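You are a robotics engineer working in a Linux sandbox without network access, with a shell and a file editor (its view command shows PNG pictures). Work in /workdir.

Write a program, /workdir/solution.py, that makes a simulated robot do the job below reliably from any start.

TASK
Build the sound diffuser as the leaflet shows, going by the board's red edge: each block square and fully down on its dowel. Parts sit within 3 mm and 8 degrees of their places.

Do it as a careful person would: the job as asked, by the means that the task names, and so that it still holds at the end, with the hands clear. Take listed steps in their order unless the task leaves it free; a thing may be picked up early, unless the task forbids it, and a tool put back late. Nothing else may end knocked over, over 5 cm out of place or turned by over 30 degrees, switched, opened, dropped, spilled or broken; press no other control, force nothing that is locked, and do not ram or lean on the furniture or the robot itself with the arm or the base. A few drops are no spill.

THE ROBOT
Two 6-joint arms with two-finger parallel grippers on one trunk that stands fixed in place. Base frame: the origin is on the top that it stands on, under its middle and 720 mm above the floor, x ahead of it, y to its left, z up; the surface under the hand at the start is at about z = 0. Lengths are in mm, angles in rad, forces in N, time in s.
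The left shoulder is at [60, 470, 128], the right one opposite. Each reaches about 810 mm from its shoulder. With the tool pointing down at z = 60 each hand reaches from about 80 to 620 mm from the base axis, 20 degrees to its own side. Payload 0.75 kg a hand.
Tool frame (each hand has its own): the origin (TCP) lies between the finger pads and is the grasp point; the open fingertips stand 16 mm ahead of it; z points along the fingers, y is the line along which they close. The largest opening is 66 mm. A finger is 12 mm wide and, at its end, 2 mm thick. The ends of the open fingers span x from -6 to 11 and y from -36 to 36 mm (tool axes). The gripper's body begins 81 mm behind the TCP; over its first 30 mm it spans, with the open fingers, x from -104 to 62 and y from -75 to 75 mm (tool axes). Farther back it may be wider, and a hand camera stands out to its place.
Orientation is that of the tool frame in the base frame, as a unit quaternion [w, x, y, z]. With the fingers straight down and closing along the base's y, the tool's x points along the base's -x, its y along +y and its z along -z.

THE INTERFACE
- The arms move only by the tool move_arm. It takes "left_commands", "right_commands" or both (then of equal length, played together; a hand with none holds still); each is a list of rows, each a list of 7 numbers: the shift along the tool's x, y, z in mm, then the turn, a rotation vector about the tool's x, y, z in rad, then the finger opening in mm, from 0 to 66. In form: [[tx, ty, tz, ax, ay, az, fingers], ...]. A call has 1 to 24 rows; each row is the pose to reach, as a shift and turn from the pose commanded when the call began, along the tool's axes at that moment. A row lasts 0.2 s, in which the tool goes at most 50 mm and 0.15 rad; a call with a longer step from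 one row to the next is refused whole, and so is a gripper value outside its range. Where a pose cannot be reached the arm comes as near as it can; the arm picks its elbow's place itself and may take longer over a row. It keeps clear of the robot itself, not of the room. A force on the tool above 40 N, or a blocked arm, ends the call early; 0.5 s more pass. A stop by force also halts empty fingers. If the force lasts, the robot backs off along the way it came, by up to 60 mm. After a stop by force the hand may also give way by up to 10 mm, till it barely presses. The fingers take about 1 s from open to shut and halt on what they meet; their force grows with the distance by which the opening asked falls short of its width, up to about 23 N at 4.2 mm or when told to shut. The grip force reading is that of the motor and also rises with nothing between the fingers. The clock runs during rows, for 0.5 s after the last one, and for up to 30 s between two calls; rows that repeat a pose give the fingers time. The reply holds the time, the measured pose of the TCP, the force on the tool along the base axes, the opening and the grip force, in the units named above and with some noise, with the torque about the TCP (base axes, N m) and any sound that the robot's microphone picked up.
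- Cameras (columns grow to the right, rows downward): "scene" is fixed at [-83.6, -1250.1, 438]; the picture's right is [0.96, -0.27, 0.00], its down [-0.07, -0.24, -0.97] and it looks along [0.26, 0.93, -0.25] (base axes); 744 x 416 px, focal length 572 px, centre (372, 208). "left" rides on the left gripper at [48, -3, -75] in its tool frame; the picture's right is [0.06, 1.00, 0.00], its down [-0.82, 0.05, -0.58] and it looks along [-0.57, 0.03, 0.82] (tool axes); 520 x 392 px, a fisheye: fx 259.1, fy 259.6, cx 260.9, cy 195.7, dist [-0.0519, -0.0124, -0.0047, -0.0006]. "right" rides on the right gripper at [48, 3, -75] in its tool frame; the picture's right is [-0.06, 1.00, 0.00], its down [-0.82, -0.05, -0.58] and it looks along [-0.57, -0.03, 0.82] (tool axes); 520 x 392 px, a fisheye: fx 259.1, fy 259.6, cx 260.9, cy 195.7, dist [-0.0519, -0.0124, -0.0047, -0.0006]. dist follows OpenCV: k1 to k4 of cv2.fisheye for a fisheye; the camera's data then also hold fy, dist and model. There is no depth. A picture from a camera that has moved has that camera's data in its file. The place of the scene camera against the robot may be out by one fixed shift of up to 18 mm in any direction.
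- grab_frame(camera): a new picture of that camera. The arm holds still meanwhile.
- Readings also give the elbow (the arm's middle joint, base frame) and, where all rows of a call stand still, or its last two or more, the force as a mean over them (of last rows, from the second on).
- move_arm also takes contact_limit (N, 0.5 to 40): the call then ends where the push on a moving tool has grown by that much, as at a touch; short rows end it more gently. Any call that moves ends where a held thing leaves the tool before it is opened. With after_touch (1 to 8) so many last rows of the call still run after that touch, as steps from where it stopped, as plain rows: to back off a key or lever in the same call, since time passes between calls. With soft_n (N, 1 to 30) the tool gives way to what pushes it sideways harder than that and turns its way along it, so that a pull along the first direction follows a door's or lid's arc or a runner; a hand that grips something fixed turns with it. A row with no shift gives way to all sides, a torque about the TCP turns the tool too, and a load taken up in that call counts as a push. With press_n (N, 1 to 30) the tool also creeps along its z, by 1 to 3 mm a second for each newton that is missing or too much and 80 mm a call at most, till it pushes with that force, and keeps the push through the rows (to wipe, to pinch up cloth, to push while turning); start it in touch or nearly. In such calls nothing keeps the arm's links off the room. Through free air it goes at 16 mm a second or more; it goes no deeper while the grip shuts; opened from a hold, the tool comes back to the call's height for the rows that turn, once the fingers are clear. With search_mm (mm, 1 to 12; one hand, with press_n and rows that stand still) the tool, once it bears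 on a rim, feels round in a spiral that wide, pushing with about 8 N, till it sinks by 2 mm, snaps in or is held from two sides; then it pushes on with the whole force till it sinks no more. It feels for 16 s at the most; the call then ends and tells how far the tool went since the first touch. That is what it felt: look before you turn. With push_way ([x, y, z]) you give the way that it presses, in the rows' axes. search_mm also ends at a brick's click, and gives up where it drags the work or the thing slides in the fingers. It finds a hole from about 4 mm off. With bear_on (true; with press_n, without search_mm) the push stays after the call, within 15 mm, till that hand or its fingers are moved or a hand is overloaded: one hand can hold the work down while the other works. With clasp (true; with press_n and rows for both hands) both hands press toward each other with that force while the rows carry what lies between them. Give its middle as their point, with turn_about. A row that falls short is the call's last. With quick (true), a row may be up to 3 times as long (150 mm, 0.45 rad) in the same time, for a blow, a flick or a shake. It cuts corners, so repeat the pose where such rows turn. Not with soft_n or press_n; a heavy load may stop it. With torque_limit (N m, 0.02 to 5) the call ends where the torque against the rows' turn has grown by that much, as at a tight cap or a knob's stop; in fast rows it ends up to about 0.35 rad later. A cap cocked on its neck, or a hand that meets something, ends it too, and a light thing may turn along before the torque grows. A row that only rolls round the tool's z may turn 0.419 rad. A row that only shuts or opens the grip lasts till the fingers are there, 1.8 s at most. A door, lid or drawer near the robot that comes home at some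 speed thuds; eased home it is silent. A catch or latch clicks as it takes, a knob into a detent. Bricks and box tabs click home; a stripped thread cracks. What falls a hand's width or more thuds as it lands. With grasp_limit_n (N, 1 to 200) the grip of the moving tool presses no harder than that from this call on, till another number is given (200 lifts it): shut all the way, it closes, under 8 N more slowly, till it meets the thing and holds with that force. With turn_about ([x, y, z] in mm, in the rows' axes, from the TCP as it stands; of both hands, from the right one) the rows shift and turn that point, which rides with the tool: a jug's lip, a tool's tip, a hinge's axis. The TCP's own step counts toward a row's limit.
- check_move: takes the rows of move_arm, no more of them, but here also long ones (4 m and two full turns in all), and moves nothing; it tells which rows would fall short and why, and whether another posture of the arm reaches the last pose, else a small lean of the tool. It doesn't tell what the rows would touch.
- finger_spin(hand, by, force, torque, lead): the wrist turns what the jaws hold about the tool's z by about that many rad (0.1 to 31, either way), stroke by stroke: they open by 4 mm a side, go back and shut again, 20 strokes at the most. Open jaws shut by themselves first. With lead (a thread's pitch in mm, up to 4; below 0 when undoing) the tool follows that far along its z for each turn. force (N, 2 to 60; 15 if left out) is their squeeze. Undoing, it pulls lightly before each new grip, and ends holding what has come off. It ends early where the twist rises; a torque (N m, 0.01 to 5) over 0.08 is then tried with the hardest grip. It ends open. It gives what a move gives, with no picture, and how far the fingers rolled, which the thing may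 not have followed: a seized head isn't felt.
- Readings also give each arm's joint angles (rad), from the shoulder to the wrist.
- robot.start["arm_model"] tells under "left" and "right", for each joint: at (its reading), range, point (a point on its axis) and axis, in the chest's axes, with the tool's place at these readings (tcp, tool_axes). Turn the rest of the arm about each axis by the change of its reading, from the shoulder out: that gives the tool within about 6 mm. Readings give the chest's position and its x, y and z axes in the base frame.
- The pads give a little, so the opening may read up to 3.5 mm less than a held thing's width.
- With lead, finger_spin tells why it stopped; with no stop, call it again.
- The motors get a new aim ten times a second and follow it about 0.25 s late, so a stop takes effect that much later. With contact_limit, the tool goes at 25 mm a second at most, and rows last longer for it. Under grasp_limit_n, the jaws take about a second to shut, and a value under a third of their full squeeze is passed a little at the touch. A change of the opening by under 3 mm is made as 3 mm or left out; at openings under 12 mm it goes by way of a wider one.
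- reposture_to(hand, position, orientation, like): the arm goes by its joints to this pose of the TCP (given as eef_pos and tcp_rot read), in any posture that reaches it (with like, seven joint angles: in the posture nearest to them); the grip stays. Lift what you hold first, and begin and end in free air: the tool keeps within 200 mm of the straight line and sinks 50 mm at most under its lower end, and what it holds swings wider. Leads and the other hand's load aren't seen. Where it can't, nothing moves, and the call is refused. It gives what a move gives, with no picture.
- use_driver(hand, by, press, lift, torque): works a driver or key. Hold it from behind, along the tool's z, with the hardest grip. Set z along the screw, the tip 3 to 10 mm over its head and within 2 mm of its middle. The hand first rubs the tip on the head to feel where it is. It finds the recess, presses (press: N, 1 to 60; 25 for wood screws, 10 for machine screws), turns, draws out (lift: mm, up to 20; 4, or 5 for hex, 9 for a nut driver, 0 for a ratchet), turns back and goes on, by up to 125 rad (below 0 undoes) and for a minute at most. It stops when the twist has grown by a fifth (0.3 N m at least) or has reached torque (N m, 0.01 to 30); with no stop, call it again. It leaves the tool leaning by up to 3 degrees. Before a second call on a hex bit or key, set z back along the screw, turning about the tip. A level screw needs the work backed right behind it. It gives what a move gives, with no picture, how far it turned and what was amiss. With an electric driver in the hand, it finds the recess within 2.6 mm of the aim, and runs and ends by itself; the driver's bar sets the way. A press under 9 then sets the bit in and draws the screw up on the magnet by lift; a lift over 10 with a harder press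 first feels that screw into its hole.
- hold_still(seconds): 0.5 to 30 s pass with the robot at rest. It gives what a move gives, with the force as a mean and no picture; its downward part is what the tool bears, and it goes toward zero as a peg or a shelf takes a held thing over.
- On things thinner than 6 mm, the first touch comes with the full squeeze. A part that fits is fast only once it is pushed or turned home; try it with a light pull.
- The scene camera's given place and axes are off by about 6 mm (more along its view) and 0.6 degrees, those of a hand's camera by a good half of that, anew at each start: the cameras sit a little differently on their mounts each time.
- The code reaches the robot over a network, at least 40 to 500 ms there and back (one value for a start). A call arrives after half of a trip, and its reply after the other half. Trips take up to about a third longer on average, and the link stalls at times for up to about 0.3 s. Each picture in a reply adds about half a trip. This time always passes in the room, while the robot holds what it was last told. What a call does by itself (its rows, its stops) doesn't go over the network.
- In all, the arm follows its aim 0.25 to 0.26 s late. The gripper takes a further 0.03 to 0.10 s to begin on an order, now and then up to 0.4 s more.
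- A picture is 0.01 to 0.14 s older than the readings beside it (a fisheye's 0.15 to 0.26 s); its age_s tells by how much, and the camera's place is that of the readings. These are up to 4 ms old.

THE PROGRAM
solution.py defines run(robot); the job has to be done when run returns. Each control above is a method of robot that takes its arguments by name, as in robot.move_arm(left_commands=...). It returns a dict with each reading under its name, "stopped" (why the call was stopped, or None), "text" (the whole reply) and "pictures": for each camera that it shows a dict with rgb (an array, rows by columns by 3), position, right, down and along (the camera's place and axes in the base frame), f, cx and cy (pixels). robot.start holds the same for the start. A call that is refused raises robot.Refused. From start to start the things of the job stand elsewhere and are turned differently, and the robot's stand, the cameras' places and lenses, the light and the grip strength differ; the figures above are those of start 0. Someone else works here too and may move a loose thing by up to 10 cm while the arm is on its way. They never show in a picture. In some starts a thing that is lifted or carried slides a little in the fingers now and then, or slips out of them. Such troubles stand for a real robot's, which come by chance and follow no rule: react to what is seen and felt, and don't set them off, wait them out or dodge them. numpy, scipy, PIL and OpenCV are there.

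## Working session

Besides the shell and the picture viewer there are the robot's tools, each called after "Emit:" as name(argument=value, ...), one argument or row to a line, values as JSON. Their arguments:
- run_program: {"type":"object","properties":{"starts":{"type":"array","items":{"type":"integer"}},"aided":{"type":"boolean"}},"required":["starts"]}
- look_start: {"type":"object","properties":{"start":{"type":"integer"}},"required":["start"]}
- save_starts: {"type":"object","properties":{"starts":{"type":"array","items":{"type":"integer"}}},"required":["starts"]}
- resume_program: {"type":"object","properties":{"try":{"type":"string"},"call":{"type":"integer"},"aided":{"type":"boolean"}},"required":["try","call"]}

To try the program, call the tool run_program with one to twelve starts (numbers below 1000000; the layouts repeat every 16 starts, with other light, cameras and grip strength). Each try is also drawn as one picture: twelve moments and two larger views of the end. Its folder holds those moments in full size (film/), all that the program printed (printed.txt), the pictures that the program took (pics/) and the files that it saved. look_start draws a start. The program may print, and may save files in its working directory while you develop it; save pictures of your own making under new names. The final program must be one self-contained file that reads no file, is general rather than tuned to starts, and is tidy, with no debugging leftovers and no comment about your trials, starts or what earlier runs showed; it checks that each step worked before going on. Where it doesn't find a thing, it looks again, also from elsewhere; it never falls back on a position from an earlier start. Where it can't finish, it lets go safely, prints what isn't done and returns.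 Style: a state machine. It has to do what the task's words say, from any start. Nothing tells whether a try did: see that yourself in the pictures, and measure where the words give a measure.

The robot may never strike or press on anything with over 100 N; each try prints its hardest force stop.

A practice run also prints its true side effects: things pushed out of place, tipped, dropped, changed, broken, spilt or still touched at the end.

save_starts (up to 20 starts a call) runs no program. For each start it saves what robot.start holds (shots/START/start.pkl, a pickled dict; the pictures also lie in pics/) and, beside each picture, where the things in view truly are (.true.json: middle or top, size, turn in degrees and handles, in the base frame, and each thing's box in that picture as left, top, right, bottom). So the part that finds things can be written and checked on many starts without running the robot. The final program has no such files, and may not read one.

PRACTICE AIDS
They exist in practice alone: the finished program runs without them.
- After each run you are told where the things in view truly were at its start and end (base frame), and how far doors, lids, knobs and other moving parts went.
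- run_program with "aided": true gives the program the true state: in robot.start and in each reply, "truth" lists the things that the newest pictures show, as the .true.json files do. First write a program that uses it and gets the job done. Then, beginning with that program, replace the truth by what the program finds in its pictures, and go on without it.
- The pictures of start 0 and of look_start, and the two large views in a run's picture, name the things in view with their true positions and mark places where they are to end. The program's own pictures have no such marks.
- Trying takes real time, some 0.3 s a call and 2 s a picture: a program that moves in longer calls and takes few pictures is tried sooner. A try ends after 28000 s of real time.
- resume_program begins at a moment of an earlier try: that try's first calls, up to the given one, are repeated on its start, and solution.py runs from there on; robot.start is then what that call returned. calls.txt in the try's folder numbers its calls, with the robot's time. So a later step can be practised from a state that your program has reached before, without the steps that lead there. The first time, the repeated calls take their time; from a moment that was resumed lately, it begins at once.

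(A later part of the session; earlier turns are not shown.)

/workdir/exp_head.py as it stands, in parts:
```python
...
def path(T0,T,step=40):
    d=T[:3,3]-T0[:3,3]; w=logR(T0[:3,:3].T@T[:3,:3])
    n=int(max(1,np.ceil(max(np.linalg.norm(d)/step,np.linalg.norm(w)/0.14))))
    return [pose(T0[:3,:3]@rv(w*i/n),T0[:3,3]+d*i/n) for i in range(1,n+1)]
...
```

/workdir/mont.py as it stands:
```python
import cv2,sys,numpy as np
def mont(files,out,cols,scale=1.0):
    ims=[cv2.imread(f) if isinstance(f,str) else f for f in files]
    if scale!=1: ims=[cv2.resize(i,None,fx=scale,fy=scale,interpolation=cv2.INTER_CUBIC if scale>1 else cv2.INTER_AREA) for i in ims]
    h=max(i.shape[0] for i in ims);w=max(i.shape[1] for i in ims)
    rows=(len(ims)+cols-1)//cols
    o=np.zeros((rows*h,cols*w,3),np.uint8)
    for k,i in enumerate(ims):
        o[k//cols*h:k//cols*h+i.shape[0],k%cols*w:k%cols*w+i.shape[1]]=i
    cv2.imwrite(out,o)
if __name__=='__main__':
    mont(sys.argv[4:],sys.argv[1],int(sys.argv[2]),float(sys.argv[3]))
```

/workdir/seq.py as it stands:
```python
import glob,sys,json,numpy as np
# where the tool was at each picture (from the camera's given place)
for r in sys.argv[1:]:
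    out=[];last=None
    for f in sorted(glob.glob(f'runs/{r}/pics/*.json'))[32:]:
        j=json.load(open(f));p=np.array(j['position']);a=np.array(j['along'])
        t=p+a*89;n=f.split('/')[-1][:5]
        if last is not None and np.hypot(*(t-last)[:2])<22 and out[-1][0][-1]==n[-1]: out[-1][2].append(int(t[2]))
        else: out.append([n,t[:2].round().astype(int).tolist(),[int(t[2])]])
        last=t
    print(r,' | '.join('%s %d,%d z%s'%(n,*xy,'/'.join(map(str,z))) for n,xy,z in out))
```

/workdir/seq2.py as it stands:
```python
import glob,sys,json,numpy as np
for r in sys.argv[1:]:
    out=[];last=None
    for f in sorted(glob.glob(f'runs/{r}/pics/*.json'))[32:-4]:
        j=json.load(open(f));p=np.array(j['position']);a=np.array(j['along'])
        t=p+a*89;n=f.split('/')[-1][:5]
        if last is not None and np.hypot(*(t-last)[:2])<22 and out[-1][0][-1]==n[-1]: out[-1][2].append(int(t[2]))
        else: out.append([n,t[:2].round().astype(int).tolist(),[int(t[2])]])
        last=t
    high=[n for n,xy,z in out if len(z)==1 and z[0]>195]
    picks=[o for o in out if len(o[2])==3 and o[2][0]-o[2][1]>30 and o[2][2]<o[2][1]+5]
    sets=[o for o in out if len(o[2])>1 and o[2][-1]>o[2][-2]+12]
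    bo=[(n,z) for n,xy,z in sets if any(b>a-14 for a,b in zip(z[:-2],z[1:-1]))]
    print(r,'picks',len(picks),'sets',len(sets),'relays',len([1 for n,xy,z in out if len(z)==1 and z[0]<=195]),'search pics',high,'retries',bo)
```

View /workdir/v/a.png

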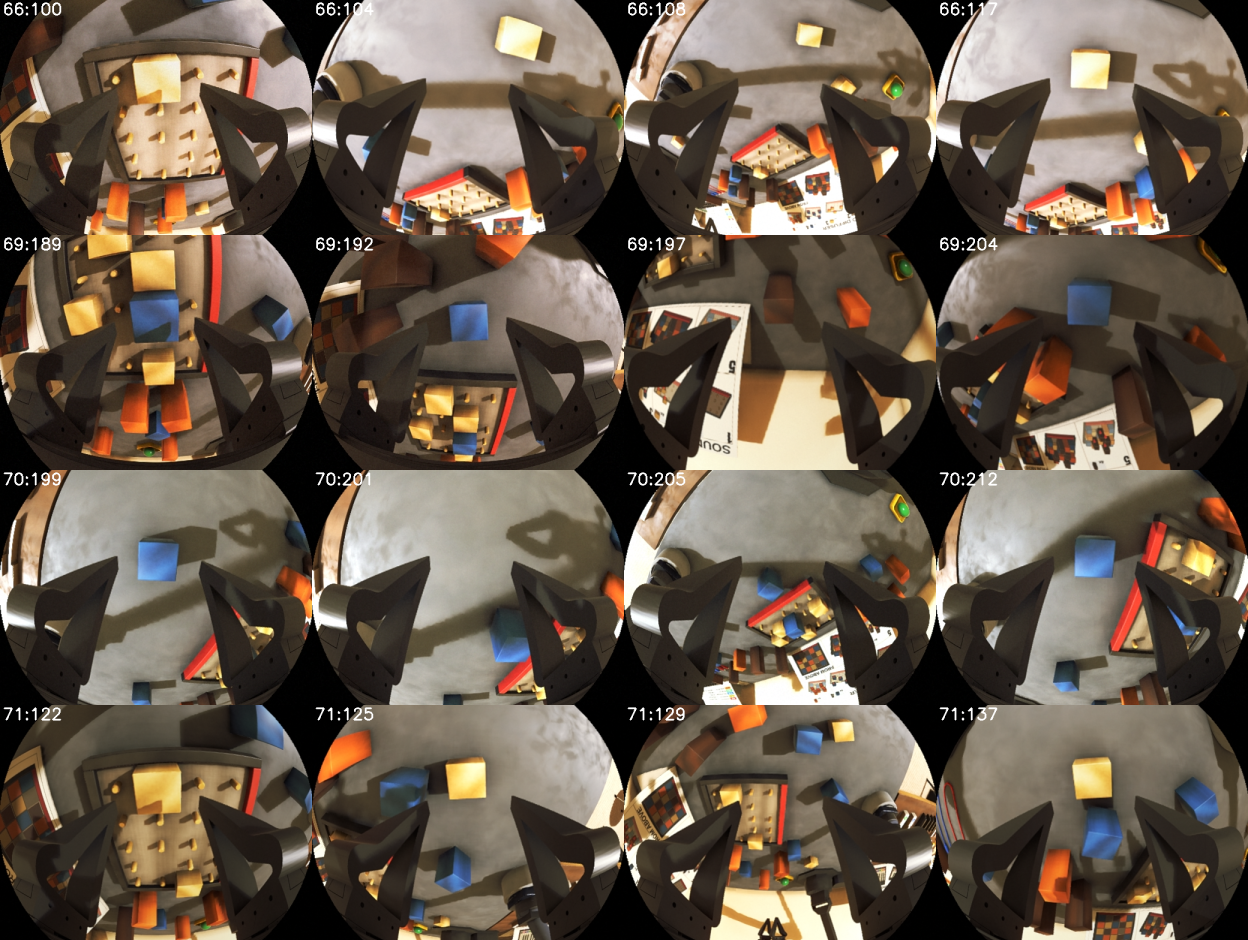

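Emit:
run_program(
  starts=[76,77,78,79,1000,2001,3002,4003,50004,60005,700006,800007],
)

```text
start 76: the program ran to its end; ended at 1280 s after 619 calls; force stops 0; side effects: none; picture: runs/029_start76/film.png
truly, at the start (base frame, mm): diffuser block middle [185.0, 340.0, 15.0], turned -129.0 degrees; diffuser block middle [77.0, -151.0, 15.0], turned -2.0 degrees; diffuser block middle [196.0, -261.0, 15.0], turned 107.0 degrees; diffuser block middle [206.0, 260.0, 15.0], turned 64.0 degrees; diffuser block middle [204.0, -169.0, 28.0], turned -84.0 degrees; diffuser block middle [343.0, 235.0, 28.0], turned 3.0 degrees; diffuser block middle [199.0, 151.0, 28.0], turned 128.0 degrees; diffuser block middle [176.0, 17.0, 28.0], turned 24.0 degrees; diffuser block middle [351.0, -273.0, 28.0], turned -80.0 degrees; diffuser block middle [287.0, 159.0, 40.0], turned -83.0 degrees; diffuser block middle [308.0, 344.0, 40.0], turned -12.0 degrees; diffuser block middle [425.0, 299.0, 40.0], turned -156.0 degrees; diffuser block middle [414.0, -244.0, 40.0], turned -72.0 degrees; diffuser block middle [442.0, 184.0, 40.0], turned 47.0 degrees; diffuser block middle [602.0, -241.0, 53.0], turned -123.0 degrees; diffuser block middle [490.0, -194.0, 53.0], turned -106.0 degrees
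truly, at the end (base frame, mm): diffuser block middle [328.0, 80.0, 33.0], turned 180.0 degrees; diffuser block middle [328.0, -40.0, 33.0], turned 0.0 degrees; diffuser block middle [368.0, -80.0, 33.0], turned -179.0 degrees; diffuser block middle [408.0, 0.0, 33.0], turned 90.0 degrees; diffuser block middle [288.0, -80.0, 46.0], turned -180.0 degrees; diffuser block middle [288.0, 80.0, 46.0], turned 0.0 degrees; diffuser block middle [408.0, 80.0, 46.0], turned 90.0 degrees; diffuser block middle [328.0, 0.0, 46.0], turned 90.0 degrees; diffuser block middle [408.0, -80.0, 46.0], turned -90.0 degrees; diffuser block middle [288.0, 40.0, 58.0], turned -90.0 degrees; diffuser block middle [368.0, 0.0, 58.0], turned 179.0 degrees; diffuser block middle [408.0, -40.0, 58.0], turned -180.0 degrees; diffuser block middle [328.0, -80.0, 58.0], turned -180.0 degrees; diffuser block middle [368.0, 80.0, 58.0], turned 90.0 degrees; diffuser block middle [328.0, 40.0, 71.0], turned -89.0 degrees; diffuser block middle [288.0, 0.0, 71.0], turned -90.0 degrees

start 77: the program ran to its end; ended at 1171 s after 652 calls; force stops 0; side effects: none; picture: runs/029_start77/film.png
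truly, at the start (base frame, mm): diffuser block middle [163.0, 334.0, 15.0], turned -99.0 degrees; diffuser block middle [249.0, -118.0, 15.0], turned 102.0 degrees; diffuser block middle [245.0, -308.0, 15.0], turned -158.0 degrees; diffuser block middle [281.0, 289.0, 15.0], turned -79.0 degrees; diffuser block middle [335.0, -86.0, 28.0], turned -155.0 degrees; diffuser block middle [304.0, 362.0, 28.0], turned -93.0 degrees; diffuser block middle [162.0, 258.0, 28.0], turned -82.0 degrees; diffuser block middle [201.0, 25.0, 28.0], turned -73.0 degrees; diffuser block middle [444.0, -277.0, 28.0], turned -25.0 degrees; diffuser block middle [199.0, 170.0, 40.0], turned -165.0 degrees; diffuser block middle [336.0, 445.0, 40.0], turned -56.0 degrees; diffuser block middle [418.0, 434.0, 40.0], turned -179.0 degrees; diffuser block middle [344.0, -152.0, 40.0], turned -86.0 degrees; diffuser block middle [356.0, 269.0, 40.0], turned 58.0 degrees; diffuser block middle [584.0, -203.0, 53.0], turned 169.0 degrees; diffuser block middle [533.0, -85.0, 53.0], turned 74.0 degrees
truly, at the end (base frame, mm): diffuser block middle [408.0, 100.0, 33.0], turned 0.0 degrees; diffuser block middle [368.0, 20.0, 33.0], turned 180.0 degrees; diffuser block middle [328.0, 60.0, 33.0], turned 90.0 degrees; diffuser block middle [328.0, 180.0, 33.0], turned 0.0 degrees; diffuser block middle [408.0, 20.0, 46.0], turned -90.0 degrees; diffuser block middle [288.0, 180.0, 46.0], turned -89.0 degrees; diffuser block middle [408.0, 180.0, 46.0], turned 1.0 degrees; diffuser block middle [328.0, 100.0, 46.0], turned -90.0 degrees; diffuser block middle [288.0, 20.0, 46.0], turned -90.0 degrees; diffuser block middle [408.0, 60.0, 58.0], turned 180.0 degrees; diffuser block middle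 [368.0, 180.0, 58.0], turned -90.0 degrees; diffuser block middle [288.0, 140.0, 58.0], turned 89.0 degrees; diffuser block middle [328.0, 20.0, 58.0], turned -89.0 degrees; diffuser block middle [368.0, 100.0, 58.0], turned -1.0 degrees; diffuser block middle [408.0, 140.0, 71.0], turned 1.0 degrees; diffuser block middle [328.0, 140.0, 71.0], turned 0.0 degrees

start 78: the program ran to its end; ended at 1077 s after 620 calls; force stops 0; side effects: none; picture: runs/029_start78/film.png
truly, at the start (base frame, mm): diffuser block middle [219.0, 324.0, 15.0], turned 139.0 degrees; diffuser block middle [295.0, -286.0, 15.0], turned -60.0 degrees; diffuser block middle [194.0, -310.0, 15.0], turned 175.0 degrees; diffuser block middle [364.0, 179.0, 15.0], turned -122.0 degrees; diffuser block middle [189.0, -62.0, 28.0], turned -138.0 degrees; diffuser block middle [359.0, 274.0, 28.0], turned 8.0 degrees; diffuser block middle [169.0, 157.0, 28.0], turned -177.0 degrees; diffuser block middle [290.0, -176.0, 28.0], turned 47.0 degrees; diffuser block middle [464.0, -237.0, 28.0], turned 8.0 degrees; diffuser block middle [301.0, 164.0, 40.0], turned -99.0 degrees; diffuser block middle [292.0, 343.0, 40.0], turned 84.0 degrees; diffuser block middle [561.0, 259.0, 40.0], turned -31.0 degrees; diffuser block middle [376.0, -278.0, 40.0], turned -75.0 degrees; diffuser block middle [434.0, 213.0, 40.0], turned -89.0 degrees; diffuser block middle [348.0, -409.0, 53.0], turned -79.0 degrees; diffuser block middle [394.0, -218.0, 53.0], turned 95.0 degrees
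truly, at the end (base frame, mm): diffuser block middle [328.0, 80.0, 33.0], turned 0.0 degrees; diffuser block middle [368.0, -80.0, 33.0], turned -180.0 degrees; diffuser block middle [408.0, 0.0, 33.0], turned 0.0 degrees; diffuser block middle [288.0, -80.0, 46.0], turned -180.0 degrees; diffuser block middle [408.0, 80.0, 46.0], turned 1.0 degrees; diffuser block middle [288.0, 80.0, 46.0], turned -90.0 degrees; diffuser block middle [408.0, -80.0, 46.0], turned 0.0 degrees; diffuser block middle [328.0, 0.0, 46.0], turned 1.0 degrees; diffuser block middle [368.0, 80.0, 58.0], turned -89.0 degrees; diffuser block middle [368.0, 0.0, 58.0], turned -90.0 degrees; diffuser block middle [408.0, -40.0, 58.0], turned 1.0 degrees; diffuser block middle [328.0, -80.0, 58.0], turned -179.0 degrees; diffuser block middle [288.0, 40.0, 58.0], turned 180.0 degrees; diffuser block middle [368.0, -40.0, 71.0], turned 1.0 degrees; diffuser block middle [288.0, 0.0, 71.0], turned -180.0 degrees; diffuser block middle [408.0, 40.0, 71.0], turned 1.0 degrees

start 79: the program ran to its end; ended at 932 s after 601 calls; force stops 0; side effects: none; picture: runs/029_start79/film.png
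truly, at the start (base frame, mm): diffuser block middle [208.0, 345.0, 15.0], turned -92.0 degrees; diffuser block middle [185.0, -261.0, 15.0], turned -93.0 degrees; diffuser block middle [249.0, -365.0, 15.0], turned 122.0 degrees; diffuser block middle [119.0, 153.0, 15.0], turned 6.0 degrees; diffuser block middle [316.0, -209.0, 28.0], turned -90.0 degrees; diffuser block middle [312.0, 275.0, 28.0], turned -80.0 degrees; diffuser block middle [187.0, 87.0, 28.0], turned 49.0 degrees; diffuser block middle [161.0, -130.0, 28.0], turned -57.0 degrees; diffuser block middle [399.0, -395.0, 28.0], turned -163.0 degrees; diffuser block middle [304.0, 184.0, 40.0], turned -79.0 degrees; diffuser block middle [358.0, 369.0, 40.0], turned 164.0 degrees; diffuser block middle [581.0, 337.0, 40.0], turned 91.0 degrees; diffuser block middle [434.0, -305.0, 40.0], turned 4.0 degrees; diffuser block middle [455.0, 165.0, 40.0], turned -92.0 degrees; diffuser block middle [569.0, -345.0, 53.0], turned 10.0 degrees; diffuser block middle [503.0, -300.0, 53.0], turned 72.0 degrees
truly, at the end (base frame, mm): diffuser block middle [368.0, -80.0, 33.0], turned -180.0 degrees; diffuser block middle [328.0, 80.0, 33.0], turned 0.0 degrees; diffuser block middle [328.0, 0.0, 46.0], turned 0.0 degrees; diffuser block middle [408.0, 80.0, 46.0], turned 180.0 degrees; diffuser block middle [288.0, 80.0, 46.0], turned 91.0 degrees; diffuser block middle [288.0, -80.0, 46.0], turned -90.0 degrees; diffuser block middle [408.0, -80.0, 46.0], turned 180.0 degrees; diffuser block middle [288.0, 40.0, 58.0], turned -89.0 degrees; diffuser block middle [368.0, 0.0, 58.0], turned 0.0 degrees; diffuser block middle [408.0, -40.0, 58.0], turned 0.0 degrees; diffuser block middle [328.0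, -80.0, 58.0], turned -180.0 degrees; diffuser block middle [368.0, 80.0, 58.0], turned 0.0 degrees; diffuser block middle [368.0, -40.0, 71.0], turned 90.0 degrees; diffuser block middle [328.0, 40.0, 71.0], turned 90.0 degrees; diffuser block middle [408.0, 40.0, 71.0], turned 1.0 degrees; diffuser block middle [288.0, 0.0, 71.0], turned 0.0 degrees

start 1000: the program ran to its end; ended at 951 s after 616 calls; force stops 0; side effects: none; picture: runs/029_start1000/film.png
truly, at the start (base frame, mm): diffuser block middle [267.0, 401.0, 15.0], turned 144.0 degrees; diffuser block middle [168.0, -307.0, 15.0], turned -92.0 degrees; diffuser block middle [179.0, -405.0, 15.0], turned -106.0 degrees; diffuser block middle [178.0, 234.0, 15.0], turned 115.0 degrees; diffuser block middle [312.0, -213.0, 28.0], turned -112.0 degrees; diffuser block middle [322.0, 218.0, 28.0], turned -126.0 degrees; diffuser block middle [173.0, 19.0, 28.0], turned 24.0 degrees; diffuser block middle [231.0, -237.0, 28.0], turned -67.0 degrees; diffuser block middle [354.0, -481.0, 28.0], turned 4.0 degrees; diffuser block middle [294.0, 128.0, 40.0], turned -147.0 degrees; diffuser block middle [315.0, 313.0, 40.0], turned -4.0 degrees; diffuser block middle [515.0, 318.0, 40.0], turned 172.0 degrees; diffuser block middle [310.0, -339.0, 40.0], turned 55.0 degrees; diffuser block middle [384.0, 139.0, 40.0], turned -107.0 degrees; diffuser block middle [396.0, -368.0, 53.0], turned 96.0 degrees; diffuser block middle [484.0, -235.0, 53.0], turned 129.0 degrees
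truly, at the end (base frame, mm): diffuser block middle [328.0, 30.0, 33.0], turned 90.0 degrees; diffuser block middle [408.0, -50.0, 33.0], turned 1.0 degrees; diffuser block middle [328.0, -90.0, 33.0], turned 0.0 degrees; diffuser block middle [328.0, -50.0, 46.0], turned -86.0 degrees; diffuser block middle [288.0, 30.0, 46.0], turned -90.0 degrees; diffuser block middle [408.0, 30.0, 46.0], turned 0.0 degrees; diffuser block middle [288.0, -130.0, 46.0], turned -90.0 degrees; diffuser block middle [408.0, -130.0, 46.0], turned 0.0 degrees; diffuser block middle [408.0, -90.0, 58.0], turned -91.0 degrees; diffuser block middle [368.0, 30.0, 58.0], turned -1.0 degrees; diffuser block middle [368.0, -50.0, 58.0], turned -180.0 degrees; diffuser block middle [328.0, -130.0, 58.0], turned 90.0 degrees; diffuser block middle [288.0, -10.0, 58.0], turned -180.0 degrees; diffuser block middle [288.0, -50.0, 71.0], turned -180.0 degrees; diffuser block middle [368.0, -90.0, 71.0], turned -180.0 degrees; diffuser block middle [408.0, -10.0, 71.0], turned -89.0 degrees

start 2001: the program ran to its end; ended at 968 s after 591 calls; force stops 0; side effects: none; picture: runs/029_start2001/film.png
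truly, at the start (base frame, mm): diffuser block middle [278.0, 321.0, 15.0], turned -55.0 degrees; diffuser block middle [265.0, -170.0, 15.0], turned -25.0 degrees; diffuser block middle [238.0, -323.0, 15.0], turned 64.0 degrees; diffuser block middle [184.0, 191.0, 15.0], turned 87.0 degrees; diffuser block middle [391.0, -176.0, 28.0], turned 99.0 degrees; diffuser block middle [325.0, 235.0, 28.0], turned 18.0 degrees; diffuser block middle [155.0, 74.0, 28.0], turned 119.0 degrees; diffuser block middle [158.0, -200.0, 28.0], turned -99.0 degrees; diffuser block middle [403.0, -367.0, 28.0], turned -36.0 degrees; diffuser block middle [293.0, 175.0, 40.0], turned -90.0 degrees; diffuser block middle [342.0, 408.0, 40.0], turned -97.0 degrees; diffuser block middle [572.0, 284.0, 40.0], turned 99.0 degrees; diffuser block middle [321.0, -250.0, 40.0], turned -77.0 degrees; diffuser block middle [430.0, 180.0, 40.0], turned -3.0 degrees; diffuser block middle [315.0, -320.0, 53.0], turned -169.0 degrees; diffuser block middle [446.0, -255.0, 53.0], turned -93.0 degrees
truly, at the end (base frame, mm): diffuser block middle [328.0, 80.0, 33.0], turned -90.0 degrees; diffuser block middle [368.0, -80.0, 33.0], turned 0.0 degrees; diffuser block middle [328.0, 0.0, 46.0], turned -179.0 degrees; diffuser block middle [288.0, 80.0, 46.0], turned 0.0 degrees; diffuser block middle [408.0, 80.0, 46.0], turned 90.0 degrees; diffuser block middle [408.0, -80.0, 46.0], turned 180.0 degrees; diffuser block middle [288.0, -80.0, 46.0], turned 1.0 degrees; diffuser block middle [368.0, 80.0, 58.0], turned 0.0 degrees; diffuser block middle [288.0, 40.0, 58.0], turned 177.0 degrees; diffuser block middle [408.0, -40.0, 58.0], turned -90.0 degrees; diffuser block middle [328.0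, -80.0, 58.0], turned 1.0 degrees; diffuser block middle [368.0, 0.0, 58.0], turned -90.0 degrees; diffuser block middle [368.0, -40.0, 71.0], turned 90.0 degrees; diffuser block middle [288.0, 0.0, 71.0], turned -90.0 degrees; diffuser block middle [408.0, 40.0, 71.0], turned 90.0 degrees; diffuser block middle [328.0, 40.0, 71.0], turned 1.0 degrees

start 3002: the program ran to its end; ended at 878 s after 597 calls; force stops 0; side effects: none; picture: runs/029_start3002/film.png
truly, at the start (base frame, mm): diffuser block middle [123.0, 259.0, 15.0], turned 100.0 degrees; diffuser block middle [135.0, -193.0, 15.0], turned 98.0 degrees; diffuser block middle [295.0, -276.0, 15.0], turned 43.0 degrees; diffuser block middle [279.0, 254.0, 15.0], turned -119.0 degrees; diffuser block middle [328.0, -177.0, 28.0], turned -127.0 degrees; diffuser block middle [348.0, 244.0, 28.0], turned -80.0 degrees; diffuser block middle [186.0, 83.0, 28.0], turned 33.0 degrees; diffuser block middle [122.0, -87.0, 28.0], turned 104.0 degrees; diffuser block middle [287.0, -424.0, 28.0], turned 87.0 degrees; diffuser block middle [380.0, 181.0, 40.0], turned -100.0 degrees; diffuser block middle [267.0, 355.0, 40.0], turned -107.0 degrees; diffuser block middle [388.0, 328.0, 40.0], turned -8.0 degrees; diffuser block middle [421.0, -212.0, 40.0], turned -64.0 degrees; diffuser block middle [475.0, 161.0, 40.0], turned -90.0 degrees; diffuser block middle [494.0, -342.0, 53.0], turned -117.0 degrees; diffuser block middle [386.0, -294.0, 53.0], turned -84.0 degrees
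truly, at the end (base frame, mm): diffuser block middle [408.0, 0.0, 33.0], turned 0.0 degrees; diffuser block middle [328.0, -40.0, 33.0], turned 91.0 degrees; diffuser block middle [368.0, -80.0, 33.0], turned -1.0 degrees; diffuser block middle [328.0, 80.0, 33.0], turned 180.0 degrees; diffuser block middle [328.0, 0.0, 46.0], turned -89.0 degrees; diffuser block middle [408.0, 80.0, 46.0], turned -91.0 degrees; diffuser block middle [288.0, 80.0, 46.0], turned 90.0 degrees; diffuser block middle [408.0, -80.0, 46.0], turned 0.0 degrees; diffuser block middle [288.0, -80.0, 46.0], turned 90.0 degrees; diffuser block middle [408.0, -40.0, 58.0], turned 180.0 degrees; diffuser block middle [368.0, 80.0, 58.0], turned -91.0 degrees; diffuser block middle [288.0, 40.0, 58.0], turned -90.0 degrees; diffuser block middle [328.0, -80.0, 58.0], turned 90.0 degrees; diffuser block middle [368.0, 0.0, 58.0], turned -180.0 degrees; diffuser block middle [288.0, 0.0, 71.0], turned 0.0 degrees; diffuser block middle [368.0, -40.0, 71.0], turned 180.0 degrees

start 4003: the program ran to its end; ended at 1124 s after 603 calls; force stops 0; side effects: none; picture: runs/029_start4003/film.png
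truly, at the start (base frame, mm): diffuser block middle [103.0, 185.0, 15.0], turned 120.0 degrees; diffuser block middle [141.0, -238.0, 15.0], turned -135.0 degrees; diffuser block middle [219.0, -308.0, 15.0], turned -79.0 degrees; diffuser block middle [154.0, 255.0, 15.0], turned -39.0 degrees; diffuser block middle [339.0, -173.0, 28.0], turned -104.0 degrees; diffuser block middle [259.0, 180.0, 28.0], turned -177.0 degrees; diffuser block middle [138.0, 112.0, 28.0], turned 63.0 degrees; diffuser block middle [133.0, -77.0, 28.0], turned 136.0 degrees; diffuser block middle [354.0, -390.0, 28.0], turned -146.0 degrees; diffuser block middle [319.0, 168.0, 40.0], turned -167.0 degrees; diffuser block middle [324.0, 301.0, 40.0], turned -67.0 degrees; diffuser block middle [512.0, 339.0, 40.0], turned -113.0 degrees; diffuser block middle [324.0, -264.0, 40.0], turned -108.0 degrees; diffuser block middle [419.0, 194.0, 40.0], turned -112.0 degrees; diffuser block middle [400.0, -306.0, 53.0], turned -126.0 degrees; diffuser block middle [550.0, -214.0, 53.0], turned -58.0 degrees
truly, at the end (base frame, mm): diffuser block middle [328.0, 80.0, 33.0], turned 91.0 degrees; diffuser block middle [368.0, -80.0, 33.0], turned -90.0 degrees; diffuser block middle [328.0, -40.0, 33.0], turned -1.0 degrees; diffuser block middle [408.0, 0.0, 33.0], turned -180.0 degrees; diffuser block middle [328.0, 0.0, 46.0], turned 0.0 degrees; diffuser block middle [288.0, 80.0, 46.0], turned 179.0 degrees; diffuser block middle [408.0, 80.0, 46.0], turned 90.0 degrees; diffuser block middle [288.0, -80.0, 46.0], turned 90.0 degrees; diffuser block middle [408.0, -80.0, 46.0], turned -180.0 degrees; diffuser block middle [368.0, 0.0, 58.0], turned 90.0 degrees; diffuser block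 middle [368.0, 80.0, 58.0], turned 0.0 degrees; diffuser block middle [408.0, -40.0, 58.0], turned 90.0 degrees; diffuser block middle [328.0, -80.0, 58.0], turned 91.0 degrees; diffuser block middle [288.0, 40.0, 58.0], turned 90.0 degrees; diffuser block middle [368.0, -40.0, 71.0], turned 0.0 degrees; diffuser block middle [328.0, 40.0, 71.0], turned 0.0 degrees

start 50004: the program ran to its end; ended at 1062 s after 618 calls; force stops 0; side effects: none; picture: runs/029_start50004/film.png
truly, at the start (base frame, mm): diffuser block middle [309.0, 440.0, 15.0], turned 10.0 degrees; diffuser block middle [102.0, -50.0, 15.0], turned 165.0 degrees; diffuser block middle [200.0, -194.0, 15.0], turned -92.0 degrees; diffuser block middle [203.0, 321.0, 15.0], turned -99.0 degrees; diffuser block middle [268.0, -174.0, 28.0], turned 17.0 degrees; diffuser block middle [292.0, 270.0, 28.0], turned 173.0 degrees; diffuser block middle [211.0, 161.0, 28.0], turned 67.0 degrees; diffuser block middle [175.0, 19.0, 28.0], turned 98.0 degrees; diffuser block middle [326.0, -320.0, 28.0], turned -65.0 degrees; diffuser block middle [287.0, 206.0, 40.0], turned -85.0 degrees; diffuser block middle [315.0, 365.0, 40.0], turned 116.0 degrees; diffuser block middle [393.0, 436.0, 40.0], turned -62.0 degrees; diffuser block middle [353.0, -205.0, 40.0], turned -59.0 degrees; diffuser block middle [464.0, 242.0, 40.0], turned 113.0 degrees; diffuser block middle [419.0, -296.0, 53.0], turned -9.0 degrees; diffuser block middle [421.0, -209.0, 53.0], turned -71.0 degrees
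truly, at the end (base frame, mm): diffuser block middle [328.0, 130.0, 33.0], turned 179.0 degrees; diffuser block middle [328.0, 10.0, 33.0], turned 90.0 degrees; diffuser block middle [368.0, -30.0, 33.0], turned 0.0 degrees; diffuser block middle [408.0, 50.0, 33.0], turned 90.0 degrees; diffuser block middle [288.0, -30.0, 46.0], turned -90.0 degrees; diffuser block middle [408.0, 130.0, 46.0], turned -180.0 degrees; diffuser block middle [328.0, 50.0, 46.0], turned 0.0 degrees; diffuser block middle [288.0, 130.0, 46.0], turned -180.0 degrees; diffuser block middle [408.0, -30.0, 46.0], turned -90.0 degrees; diffuser block middle [368.0, 130.0, 58.0], turned 1.0 degrees; diffuser block middle [288.0, 90.0, 58.0], turned 90.0 degrees; diffuser block middle [408.0, 10.0, 58.0], turned -90.0 degrees; diffuser block middle [328.0, -30.0, 58.0], turned -90.0 degrees; diffuser block middle [368.0, 50.0, 58.0], turned 0.0 degrees; diffuser block middle [288.0, 50.0, 71.0], turned -1.0 degrees; diffuser block middle [368.0, 10.0, 71.0], turned -90.0 degrees

start 60005: the program ran to its end; ended at 1005 s after 594 calls; force stops 0; side effects: none; picture: runs/029_start60005/film.png
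truly, at the start (base frame, mm): diffuser block middle [129.0, 280.0, 15.0], turned 110.0 degrees; diffuser block middle [101.0, -136.0, 15.0], turned -51.0 degrees; diffuser block middle [245.0, -249.0, 15.0], turned 138.0 degrees; diffuser block middle [104.0, 130.0, 15.0], turned 100.0 degrees; diffuser block middle [330.0, -248.0, 28.0], turned -84.0 degrees; diffuser block middle [338.0, 207.0, 28.0], turned -134.0 degrees; diffuser block middle [165.0, -40.0, 28.0], turned 135.0 degrees; diffuser block middle [178.0, -123.0, 28.0], turned 156.0 degrees; diffuser block middle [216.0, -445.0, 28.0], turned -31.0 degrees; diffuser block middle [304.0, 109.0, 40.0], turned -73.0 degrees; diffuser block middle [311.0, 327.0, 40.0], turned -9.0 degrees; diffuser block middle [495.0, 297.0, 40.0], turned -76.0 degrees; diffuser block middle [301.0, -339.0, 40.0], turned -122.0 degrees; diffuser block middle [368.0, 113.0, 40.0], turned -91.0 degrees; diffuser block middle [443.0, -361.0, 53.0], turned 1.0 degrees; diffuser block middle [402.0, -307.0, 53.0], turned -90.0 degrees
truly, at the end (base frame, mm): diffuser block middle [328.0, 30.0, 33.0], turned 90.0 degrees; diffuser block middle [328.0, -90.0, 33.0], turned 0.0 degrees; diffuser block middle [368.0, -130.0, 33.0], turned -179.0 degrees; diffuser block middle [408.0, -50.0, 33.0], turned 0.0 degrees; diffuser block middle [288.0, -130.0, 46.0], turned -179.0 degrees; diffuser block middle [288.0, 30.0, 46.0], turned -90.0 degrees; diffuser block middle [328.0, -50.0, 46.0], turned -180.0 degrees; diffuser block middle [408.0, -130.0, 46.0], turned 90.0 degrees; diffuser block middle [408.0, 30.0, 46.0], turned -89.0 degrees; diffuser block middle [408.0, -90.0, 58.0], turned -90.0 degrees; diffuser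 block middle [368.0, 30.0, 58.0], turned 0.0 degrees; diffuser block middle [368.0, -50.0, 58.0], turned 91.0 degrees; diffuser block middle [328.0, -130.0, 58.0], turned 1.0 degrees; diffuser block middle [288.0, -10.0, 58.0], turned -180.0 degrees; diffuser block middle [408.0, -10.0, 71.0], turned 1.0 degrees; diffuser block middle [368.0, -90.0, 71.0], turned -89.0 degrees

start 700006: the program ran to its end; ended at 947 s after 627 calls; force stops 0; side effects: none; picture: runs/029_start700006/film.png
truly, at the start (base frame, mm): diffuser block middle [180.0, 299.0, 15.0], turned -9.0 degrees; diffuser block middle [277.0, -100.0, 15.0], turned -178.0 degrees; diffuser block middle [265.0, -160.0, 15.0], turned -94.0 degrees; diffuser block middle [246.0, 279.0, 15.0], turned -114.0 degrees; diffuser block middle [203.0, 53.0, 28.0], turned -80.0 degrees; diffuser block middle [329.0, 354.0, 28.0], turned -93.0 degrees; diffuser block middle [113.0, 200.0, 28.0], turned -71.0 degrees; diffuser block middle [196.0, -95.0, 28.0], turned -61.0 degrees; diffuser block middle [312.0, -277.0, 28.0], turned 89.0 degrees; diffuser block middle [351.0, 263.0, 40.0], turned -99.0 degrees; diffuser block middle [391.0, 436.0, 40.0], turned -85.0 degrees; diffuser block middle [518.0, 419.0, 40.0], turned 103.0 degrees; diffuser block middle [367.0, -181.0, 40.0], turned -162.0 degrees; diffuser block middle [443.0, 260.0, 40.0], turned 26.0 degrees; diffuser block middle [422.0, -299.0, 53.0], turned 23.0 degrees; diffuser block middle [398.0, -116.0, 53.0], turned -108.0 degrees
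truly, at the end (base frame, mm): diffuser block middle [328.0, 180.0, 33.0], turned 1.0 degrees; diffuser block middle [368.0, 20.0, 33.0], turned -179.0 degrees; diffuser block middle [328.0, 60.0, 33.0], turned 90.0 degrees; diffuser block middle [408.0, 100.0, 33.0], turned -90.0 degrees; diffuser block middle [408.0, 180.0, 46.0], turned 0.0 degrees; diffuser block middle [328.0, 100.0, 46.0], turned -180.0 degrees; diffuser block middle [288.0, 180.0, 46.0], turned 1.0 degrees; diffuser block middle [408.0, 20.0, 46.0], turned 0.0 degrees; diffuser block middle [288.0, 20.0, 46.0], turned 0.0 degrees; diffuser block middle [368.0, 180.0, 58.0], turned -89.0 degrees; diffuser block middle [368.0, 100.0, 58.0], turned -89.0 degrees; diffuser block middle [288.0, 140.0, 58.0], turned 0.0 degrees; diffuser block middle [328.0, 20.0, 58.0], turned 180.0 degrees; diffuser block middle [408.0, 60.0, 58.0], turned 180.0 degrees; diffuser block middle [328.0, 140.0, 71.0], turned 0.0 degrees; diffuser block middle [288.0, 100.0, 71.0], turned -1.0 degrees

start 800007: the program ran to its end; ended at 1219 s after 680 calls; force stops 0; side effects: none; picture: runs/029_start800007/film.png
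truly, at the start (base frame, mm): diffuser block middle [293.0, 342.0, 15.0], turned -174.0 degrees; diffuser block middle [169.0, -176.0, 15.0], turned -72.0 degrees; diffuser block middle [245.0, -226.0, 15.0], turned 66.0 degrees; diffuser block middle [139.0, 281.0, 15.0], turned 149.0 degrees; diffuser block middle [267.0, -102.0, 28.0], turned -1.0 degrees; diffuser block middle [384.0, 331.0, 28.0], turned -80.0 degrees; diffuser block middle [216.0, 180.0, 28.0], turned -84.0 degrees; diffuser block middle [154.0, -36.0, 28.0], turned -36.0 degrees; diffuser block middle [377.0, -352.0, 28.0], turned -137.0 degrees; diffuser block middle [250.0, 249.0, 40.0], turned -119.0 degrees; diffuser block middle [314.0, 402.0, 40.0], turned 170.0 degrees; diffuser block middle [484.0, 391.0, 40.0], turned 171.0 degrees; diffuser block middle [321.0, -194.0, 40.0], turned 104.0 degrees; diffuser block middle [407.0, 217.0, 40.0], turned 61.0 degrees; diffuser block middle [509.0, -214.0, 53.0], turned -116.0 degrees; diffuser block middle [441.0, -242.0, 53.0], turned 68.0 degrees
truly, at the end (base frame, mm): diffuser block middle [328.0, 130.0, 33.0], turned -179.0 degrees; diffuser block middle [368.0, -30.0, 33.0], turned -90.0 degrees; diffuser block middle [328.0, 10.0, 33.0], turned 91.0 degrees; diffuser block middle [408.0, 50.0, 33.0], turned 180.0 degrees; diffuser block middle [288.0, -30.0, 46.0], turned -90.0 degrees; diffuser block middle [328.0, 50.0, 46.0], turned -180.0 degrees; diffuser block middle [288.0, 130.0, 46.0], turned 1.0 degrees; diffuser block middle [408.0, 130.0, 46.0], turned 1.0 degrees; diffuser block middle [408.0, -30.0, 46.0], turned 91.0 degrees; diffuser block middle [368.0, 50.0, 58.0], turned 90.0 degrees; diffuser block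 middle [288.0, 90.0, 58.0], turned 1.0 degrees; diffuser block middle [408.0, 10.0, 58.0], turned -178.0 degrees; diffuser block middle [328.0, -30.0, 58.0], turned -89.0 degrees; diffuser block middle [368.0, 130.0, 58.0], turned 91.0 degrees; diffuser block middle [368.0, 10.0, 71.0], turned -90.0 degrees; diffuser block middle [288.0, 50.0, 71.0], turned -179.0 degrees
```

```bash
cd /workdir; for d in runs/029_start*; do echo -n "[$(cat $d/printed.txt)]"; done; echo; python seq2.py $(ls runs | grep 029_); python - <<'E'
import glob,cv2
from mont import mont
ims=[]
for r in sorted(glob.glob('runs/029_*'),key=lambda s:int(s.split('start')[1])):
    f=sorted(glob.glob(f'{r}/pics/*.png'))[-4:]
    for g in f:
        im=cv2.imread(g)[0:260,110:410].copy();cv2.putText(im,r.split('start')[1],(4,22),0,.8,(255,255,255),2);ims.append(im)
mont(ims,'v/a.png',8,.72)
E
```

```text
[][][][][][][][][][][][]
029_start1000 picks 19 sets 18 relays 1 search pics [] retries [('197_r', [71, 65, 88])]
029_start2001 picks 19 sets 18 relays 1 search pics [] retries []
029_start3002 picks 19 sets 18 relays 1 search pics [] retries [('457_r', [178, 178, 147, 120, 105, 129])]
029_start4003 picks 19 sets 18 relays 1 search pics [] retries []
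029_start50004 picks 19 sets 18 relays 1 search pics ['088_l', '090_l', '093_l', '095_l'] retries [('134_l', [69, 65, 91]), ('189_l', [72, 66, 88]), ('216_l', [102, 77, 80, 80, 106]), ('442_l', [151, 116, 120, 100, 129])]
029_start60005 picks 19 sets 18 relays 1 search pics [] retries [('408_r', [161, 128, 111, 113, 137])]
029_start700006 picks 20 sets 18 relays 2 search pics [] retries [('134_r', [73, 68, 68, 68, 86]), ('174_r', [88, 62, 66, 68, 86])]
029_start76 picks 20 sets 18 relays 2 search pics ['176_l', '178_l', '181_l', '183_l'] retries []
029_start77 picks 20 sets 18 relays 2 search pics ['172_l', '174_l', '176_l', '178_l'] retries [('308_l', [105, 100, 78, 107]), ('597_l', [227, 191, 195, 168, 170, 142, 124, 156])]
029_start78 picks 19 sets 18 relays 2 search pics ['209_l', '211_l', '214_l', '216_l', '578_r', '580_r', '582_r', '584_r'] retries []
029_start79 picks 19 sets 18 relays 1 search pics [] retries [('372_r', [158, 125, 107, 112, 136])]
029_start800007 picks 21 sets 18 relays 3 search pics ['354_l', '357_l', '359_l', '361_l'] retries [('163_l', [73, 68, 91]), ('450_l', [155, 122, 104, 108, 133]), ('525_l', [180, 143, 120, 103, 106, 126]), ('564_l', [202, 167, 143, 125, 127, 153])]
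```

View /workdir/v/a.png

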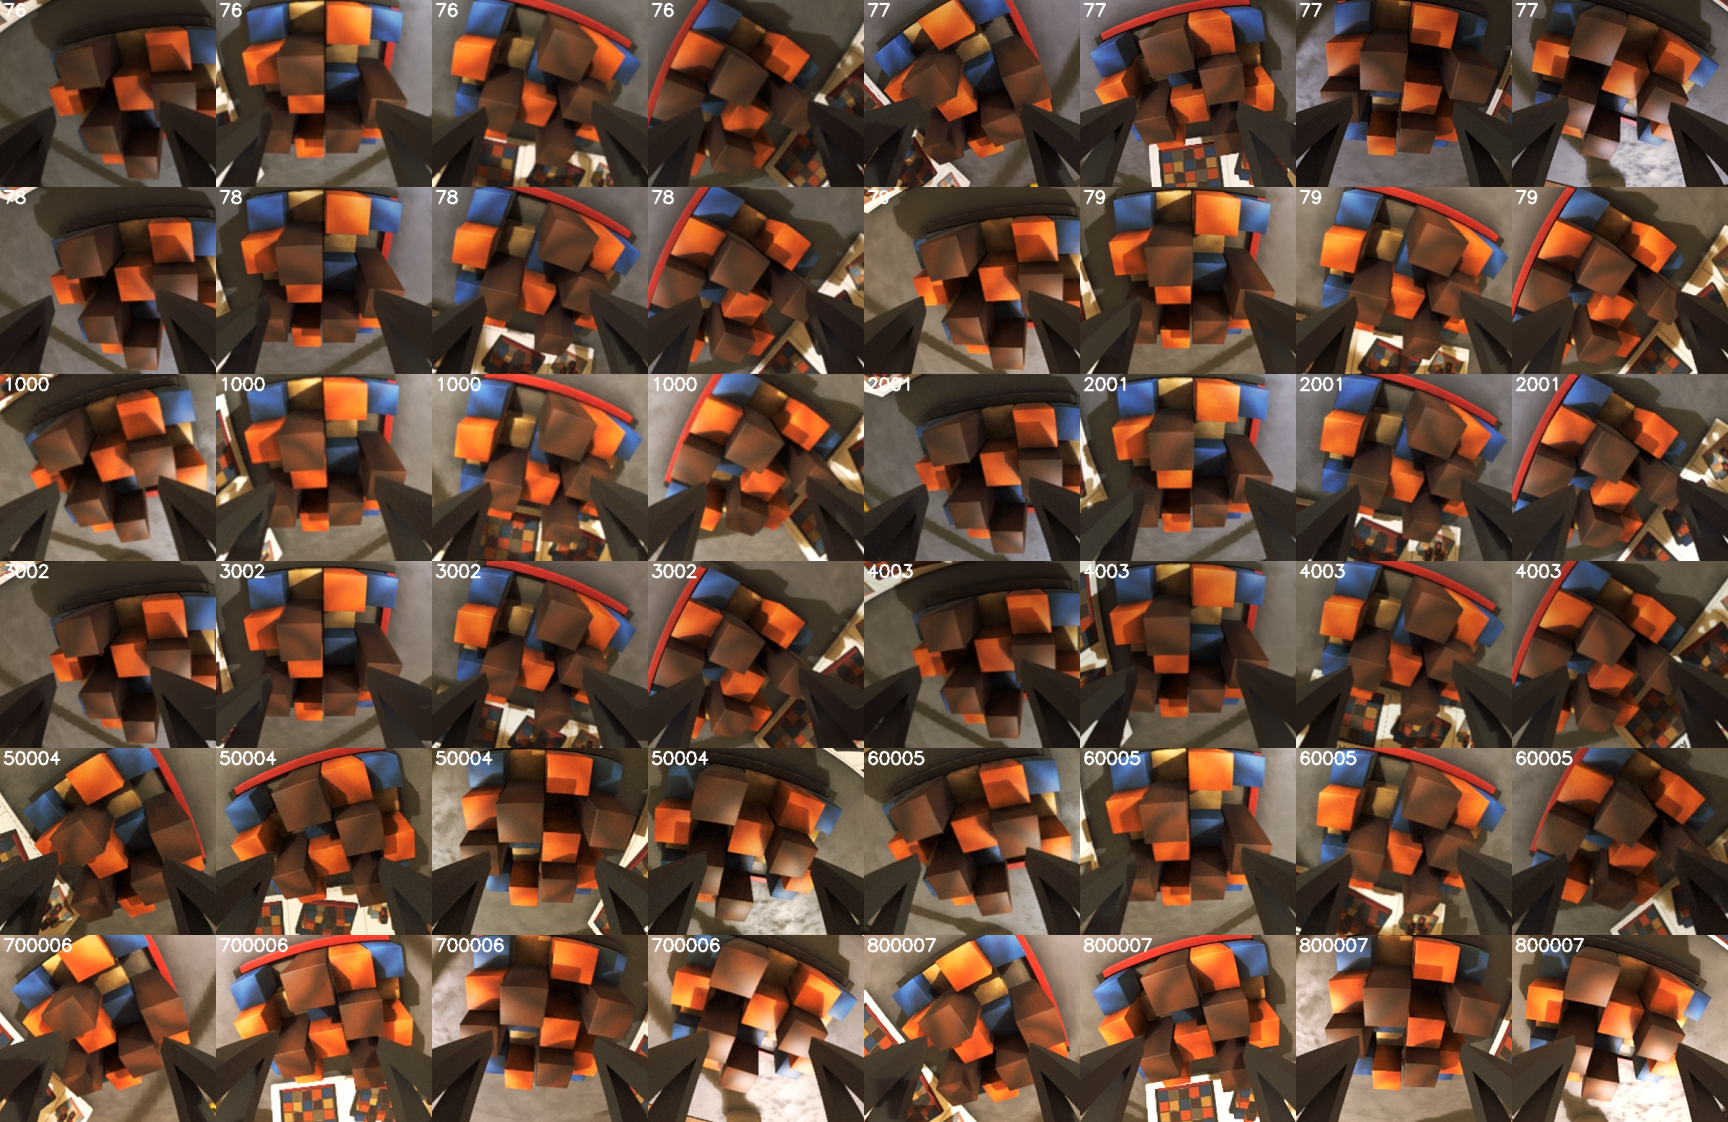

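```bash
cd /workdir && for p in "76 176" "77 172" "78 209" "78 578" "50004 088" "800007 354"; do set -- $p; python seq.py 029_start$1 | tr '|' '\n' | grep -B2 -A7 " $2_" | tr '\n' '|'; echo; done; python - <<'E'
import glob,cv2,os
from mont import mont
def around(r,n):
    fs=sorted(glob.glob(f'runs/029_start{r}/pics/*.png'));ns=[int(os.path.basename(f)[:3]) for f in fs];i=ns.index(n);o=[]
    for k in (i-2,i-1,i+1,i+4):
        im=cv2.imread(fs[k]);cv2.putText(im,f'{r}:{ns[k]}',(4,24),0,.9,(255,255,255),2);o.append(im)
    return o
mont(sum([around(*a) for a in ((76,176),(77,172),(78,209),(78,578),(50004,88),(800007,354))],[]),'v/a.png',4,.56)
E
```

```text
 163_l 102,-45 z117 | 172_l 181,329 z101/58 | 176_l 152,289 z211 | 178_l 126,342 z210 | 181_l 173,378 z214 | 183_l 228,349 z214 | 186_l 167,271 z99/64/56 | 194_l 326,69 z71/93 | 205_r 207,-174 z116/77/71 | 216_r 292,-86 z107/80/109 |
 147_r 324,61 z93/68/96 | 166_l 159,336 z99/61 | 172_l 136,295 z213 | 174_l 116,350 z214 | 176_l 162,380 z213 | 178_l 207,347 z216 | 181_l 211,302 z96/59/55 | 192_l 412,100 z71/89 | 201_l 206,23 z118/75/69 | 210_l 329,99 z106/79/109 |
 192_r 290,-89 z109/81/111 | 207_l 171,151 z115 | 209_l 135,124 z216 | 211_l 132,181 z218 | 214_l 184,203 z210 | 216_l 219,155 z214 | 218_l 110,179 z115/75/71 | 229_l 290,79 z99/74/103 | 244_l 361,272 z116/77/71 | 254_l 410,77 z86/102 |
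 538_l 411,37 z205/168/144/126/154 | 565_r 350,-409 z180/139 | 578_r 378,-444 z218 | 580_r 321,-439 z221 | 582_r 306,-394 z216 | 584_r 355,-364 z215 | 586_r 343,-411 z180/136/131 | 597_r 370,-46 z215/185/159/140/171 | 628_r 474,-185 z178/137/127 | 639_r 334,33 z244/209/184/160/143/174 |
029_start50004 083_l 208,326 z98/60 | 088_l 185,286 z220 | 090_l 160,334 z215 | 093_l 195,370 z219 | 095_l 248,342 z216 | 099_r 200,-191 z100/62/58 | 110_r 367,-22 z73/91 | 122_l 309,441 z100/61/56 | 134_l 332,133 z69/65/91 |
 320_l 372,124 z153/120/104/132 | 340_l 319,402 z142/102/97 | 354_l 280,153 z214 | 357_l 254,206 z220 | 359_l 292,247 z216 | 361_l 343,218 z210 | 363_l 304,256 z114/115/76/68 | 375_l 186,13 z65 | 385_r 135,-39 z97/58/51 | 395_r 135,95 z117 |
```

View /workdir/v/a.png

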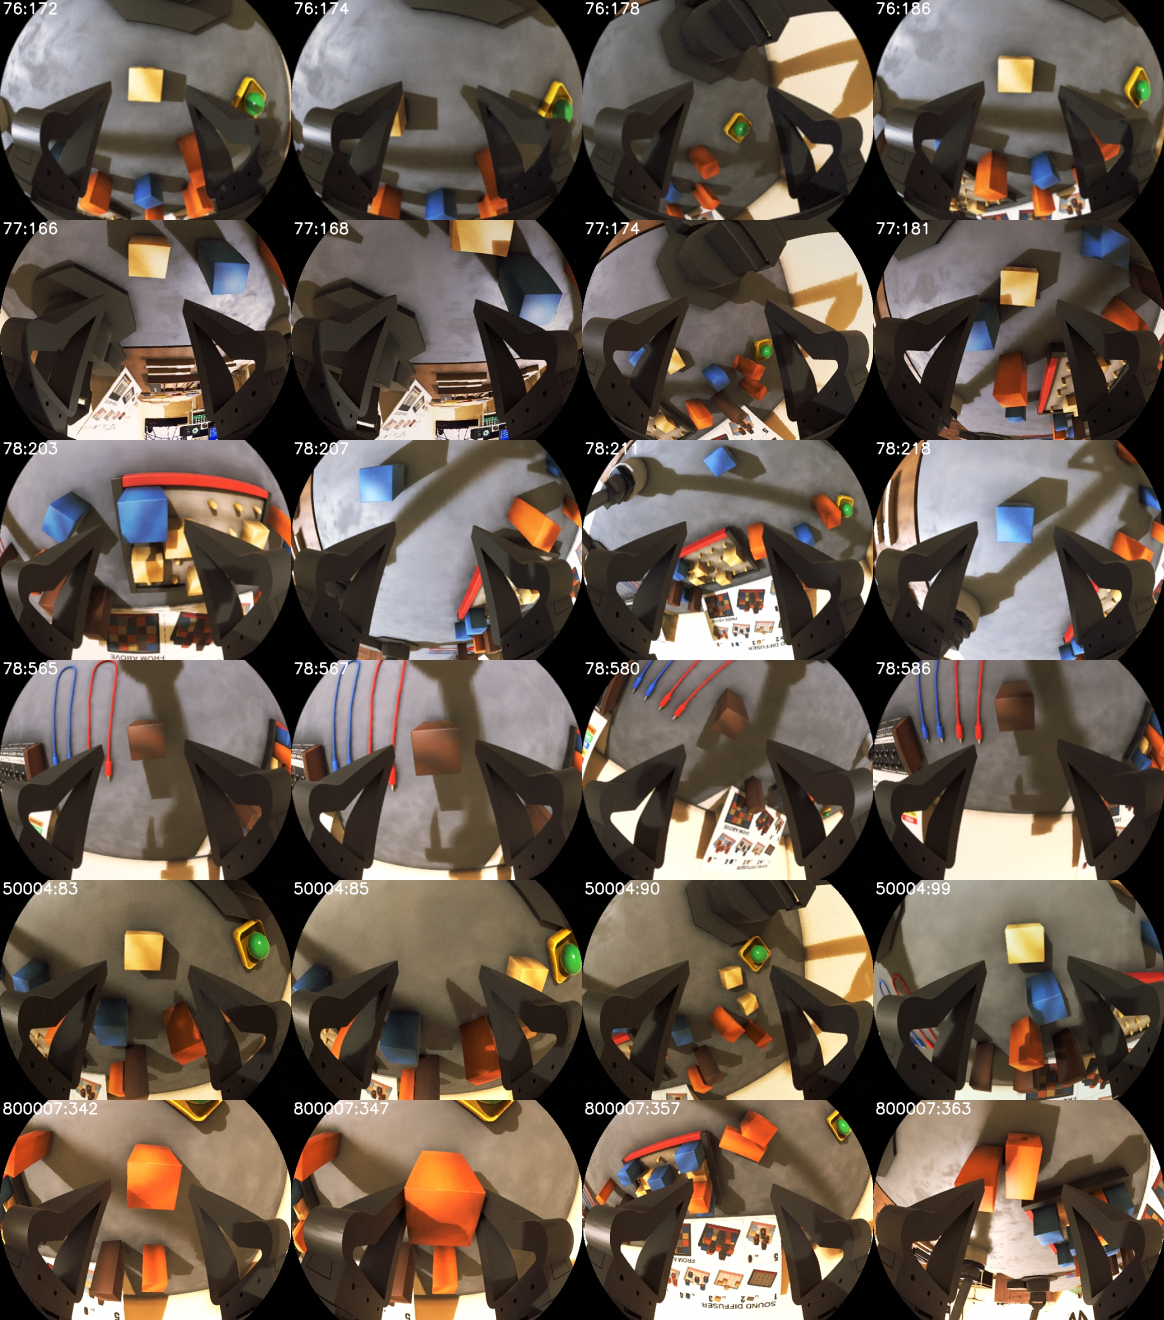

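```bash
cd /workdir && sed -n '567,578p' runs/029_start78/calls.txt | tr '\n' ';'; echo; md5sum solution.py runs/028_start64/solution.py runs/029_start800007/solution.py; grep -n -i -E "trial|start [0-9]|debug|todo|truth|pickle|\bopen\(" solution.py; python -c "import solution; print('ok')"
```

```text
567 992.5 s move_arm;568 992.7 s grab_frame;569 994.5 s move_arm;570 996.1 s move_arm;571 997.6 s move_arm;572 999.8 s move_arm;573 1000.0 s grab_frame;574 1004.5 s move_arm;575 1004.7 s grab_frame;576 1006.7 s move_arm;577 1007.0 s grab_frame;578 1009.1 s move_arm;
5ae0a26ac3d1e4bc0054ff73bd73894a  solution.py
5ae0a26ac3d1e4bc0054ff73bd73894a  runs/028_start64/solution.py
5ae0a26ac3d1e4bc0054ff73bd73894a  runs/029_start800007/solution.py
ok
```

```bash
cd /workdir && grep -c reposture runs/029_start78/calls.txt; k=$(ls runs/029_start78/pics/*.png | grep -v '/000_' | grep -n '/567_' | cut -d: -f1); n=$(grep grab_frame runs/029_start78/calls.txt | sed -n "${k}p" | cut -d' ' -f1); sed -n "${n},$((n+11))p" runs/029_start78/calls.txt | tr '\n' ';'
```

```text
3
516 906.2 s grab_frame;517 908.4 s move_arm;518 909.5 s move_arm;519 911.9 s move_arm;520 913.9 s move_arm;521 916.0 s move_arm;522 917.0 s reposture_to;523 918.8 s move_arm;524 921.5 s move_arm;525 926.5 s move_arm;526 926.8 s grab_frame;527 930.7 s move_arm;
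```

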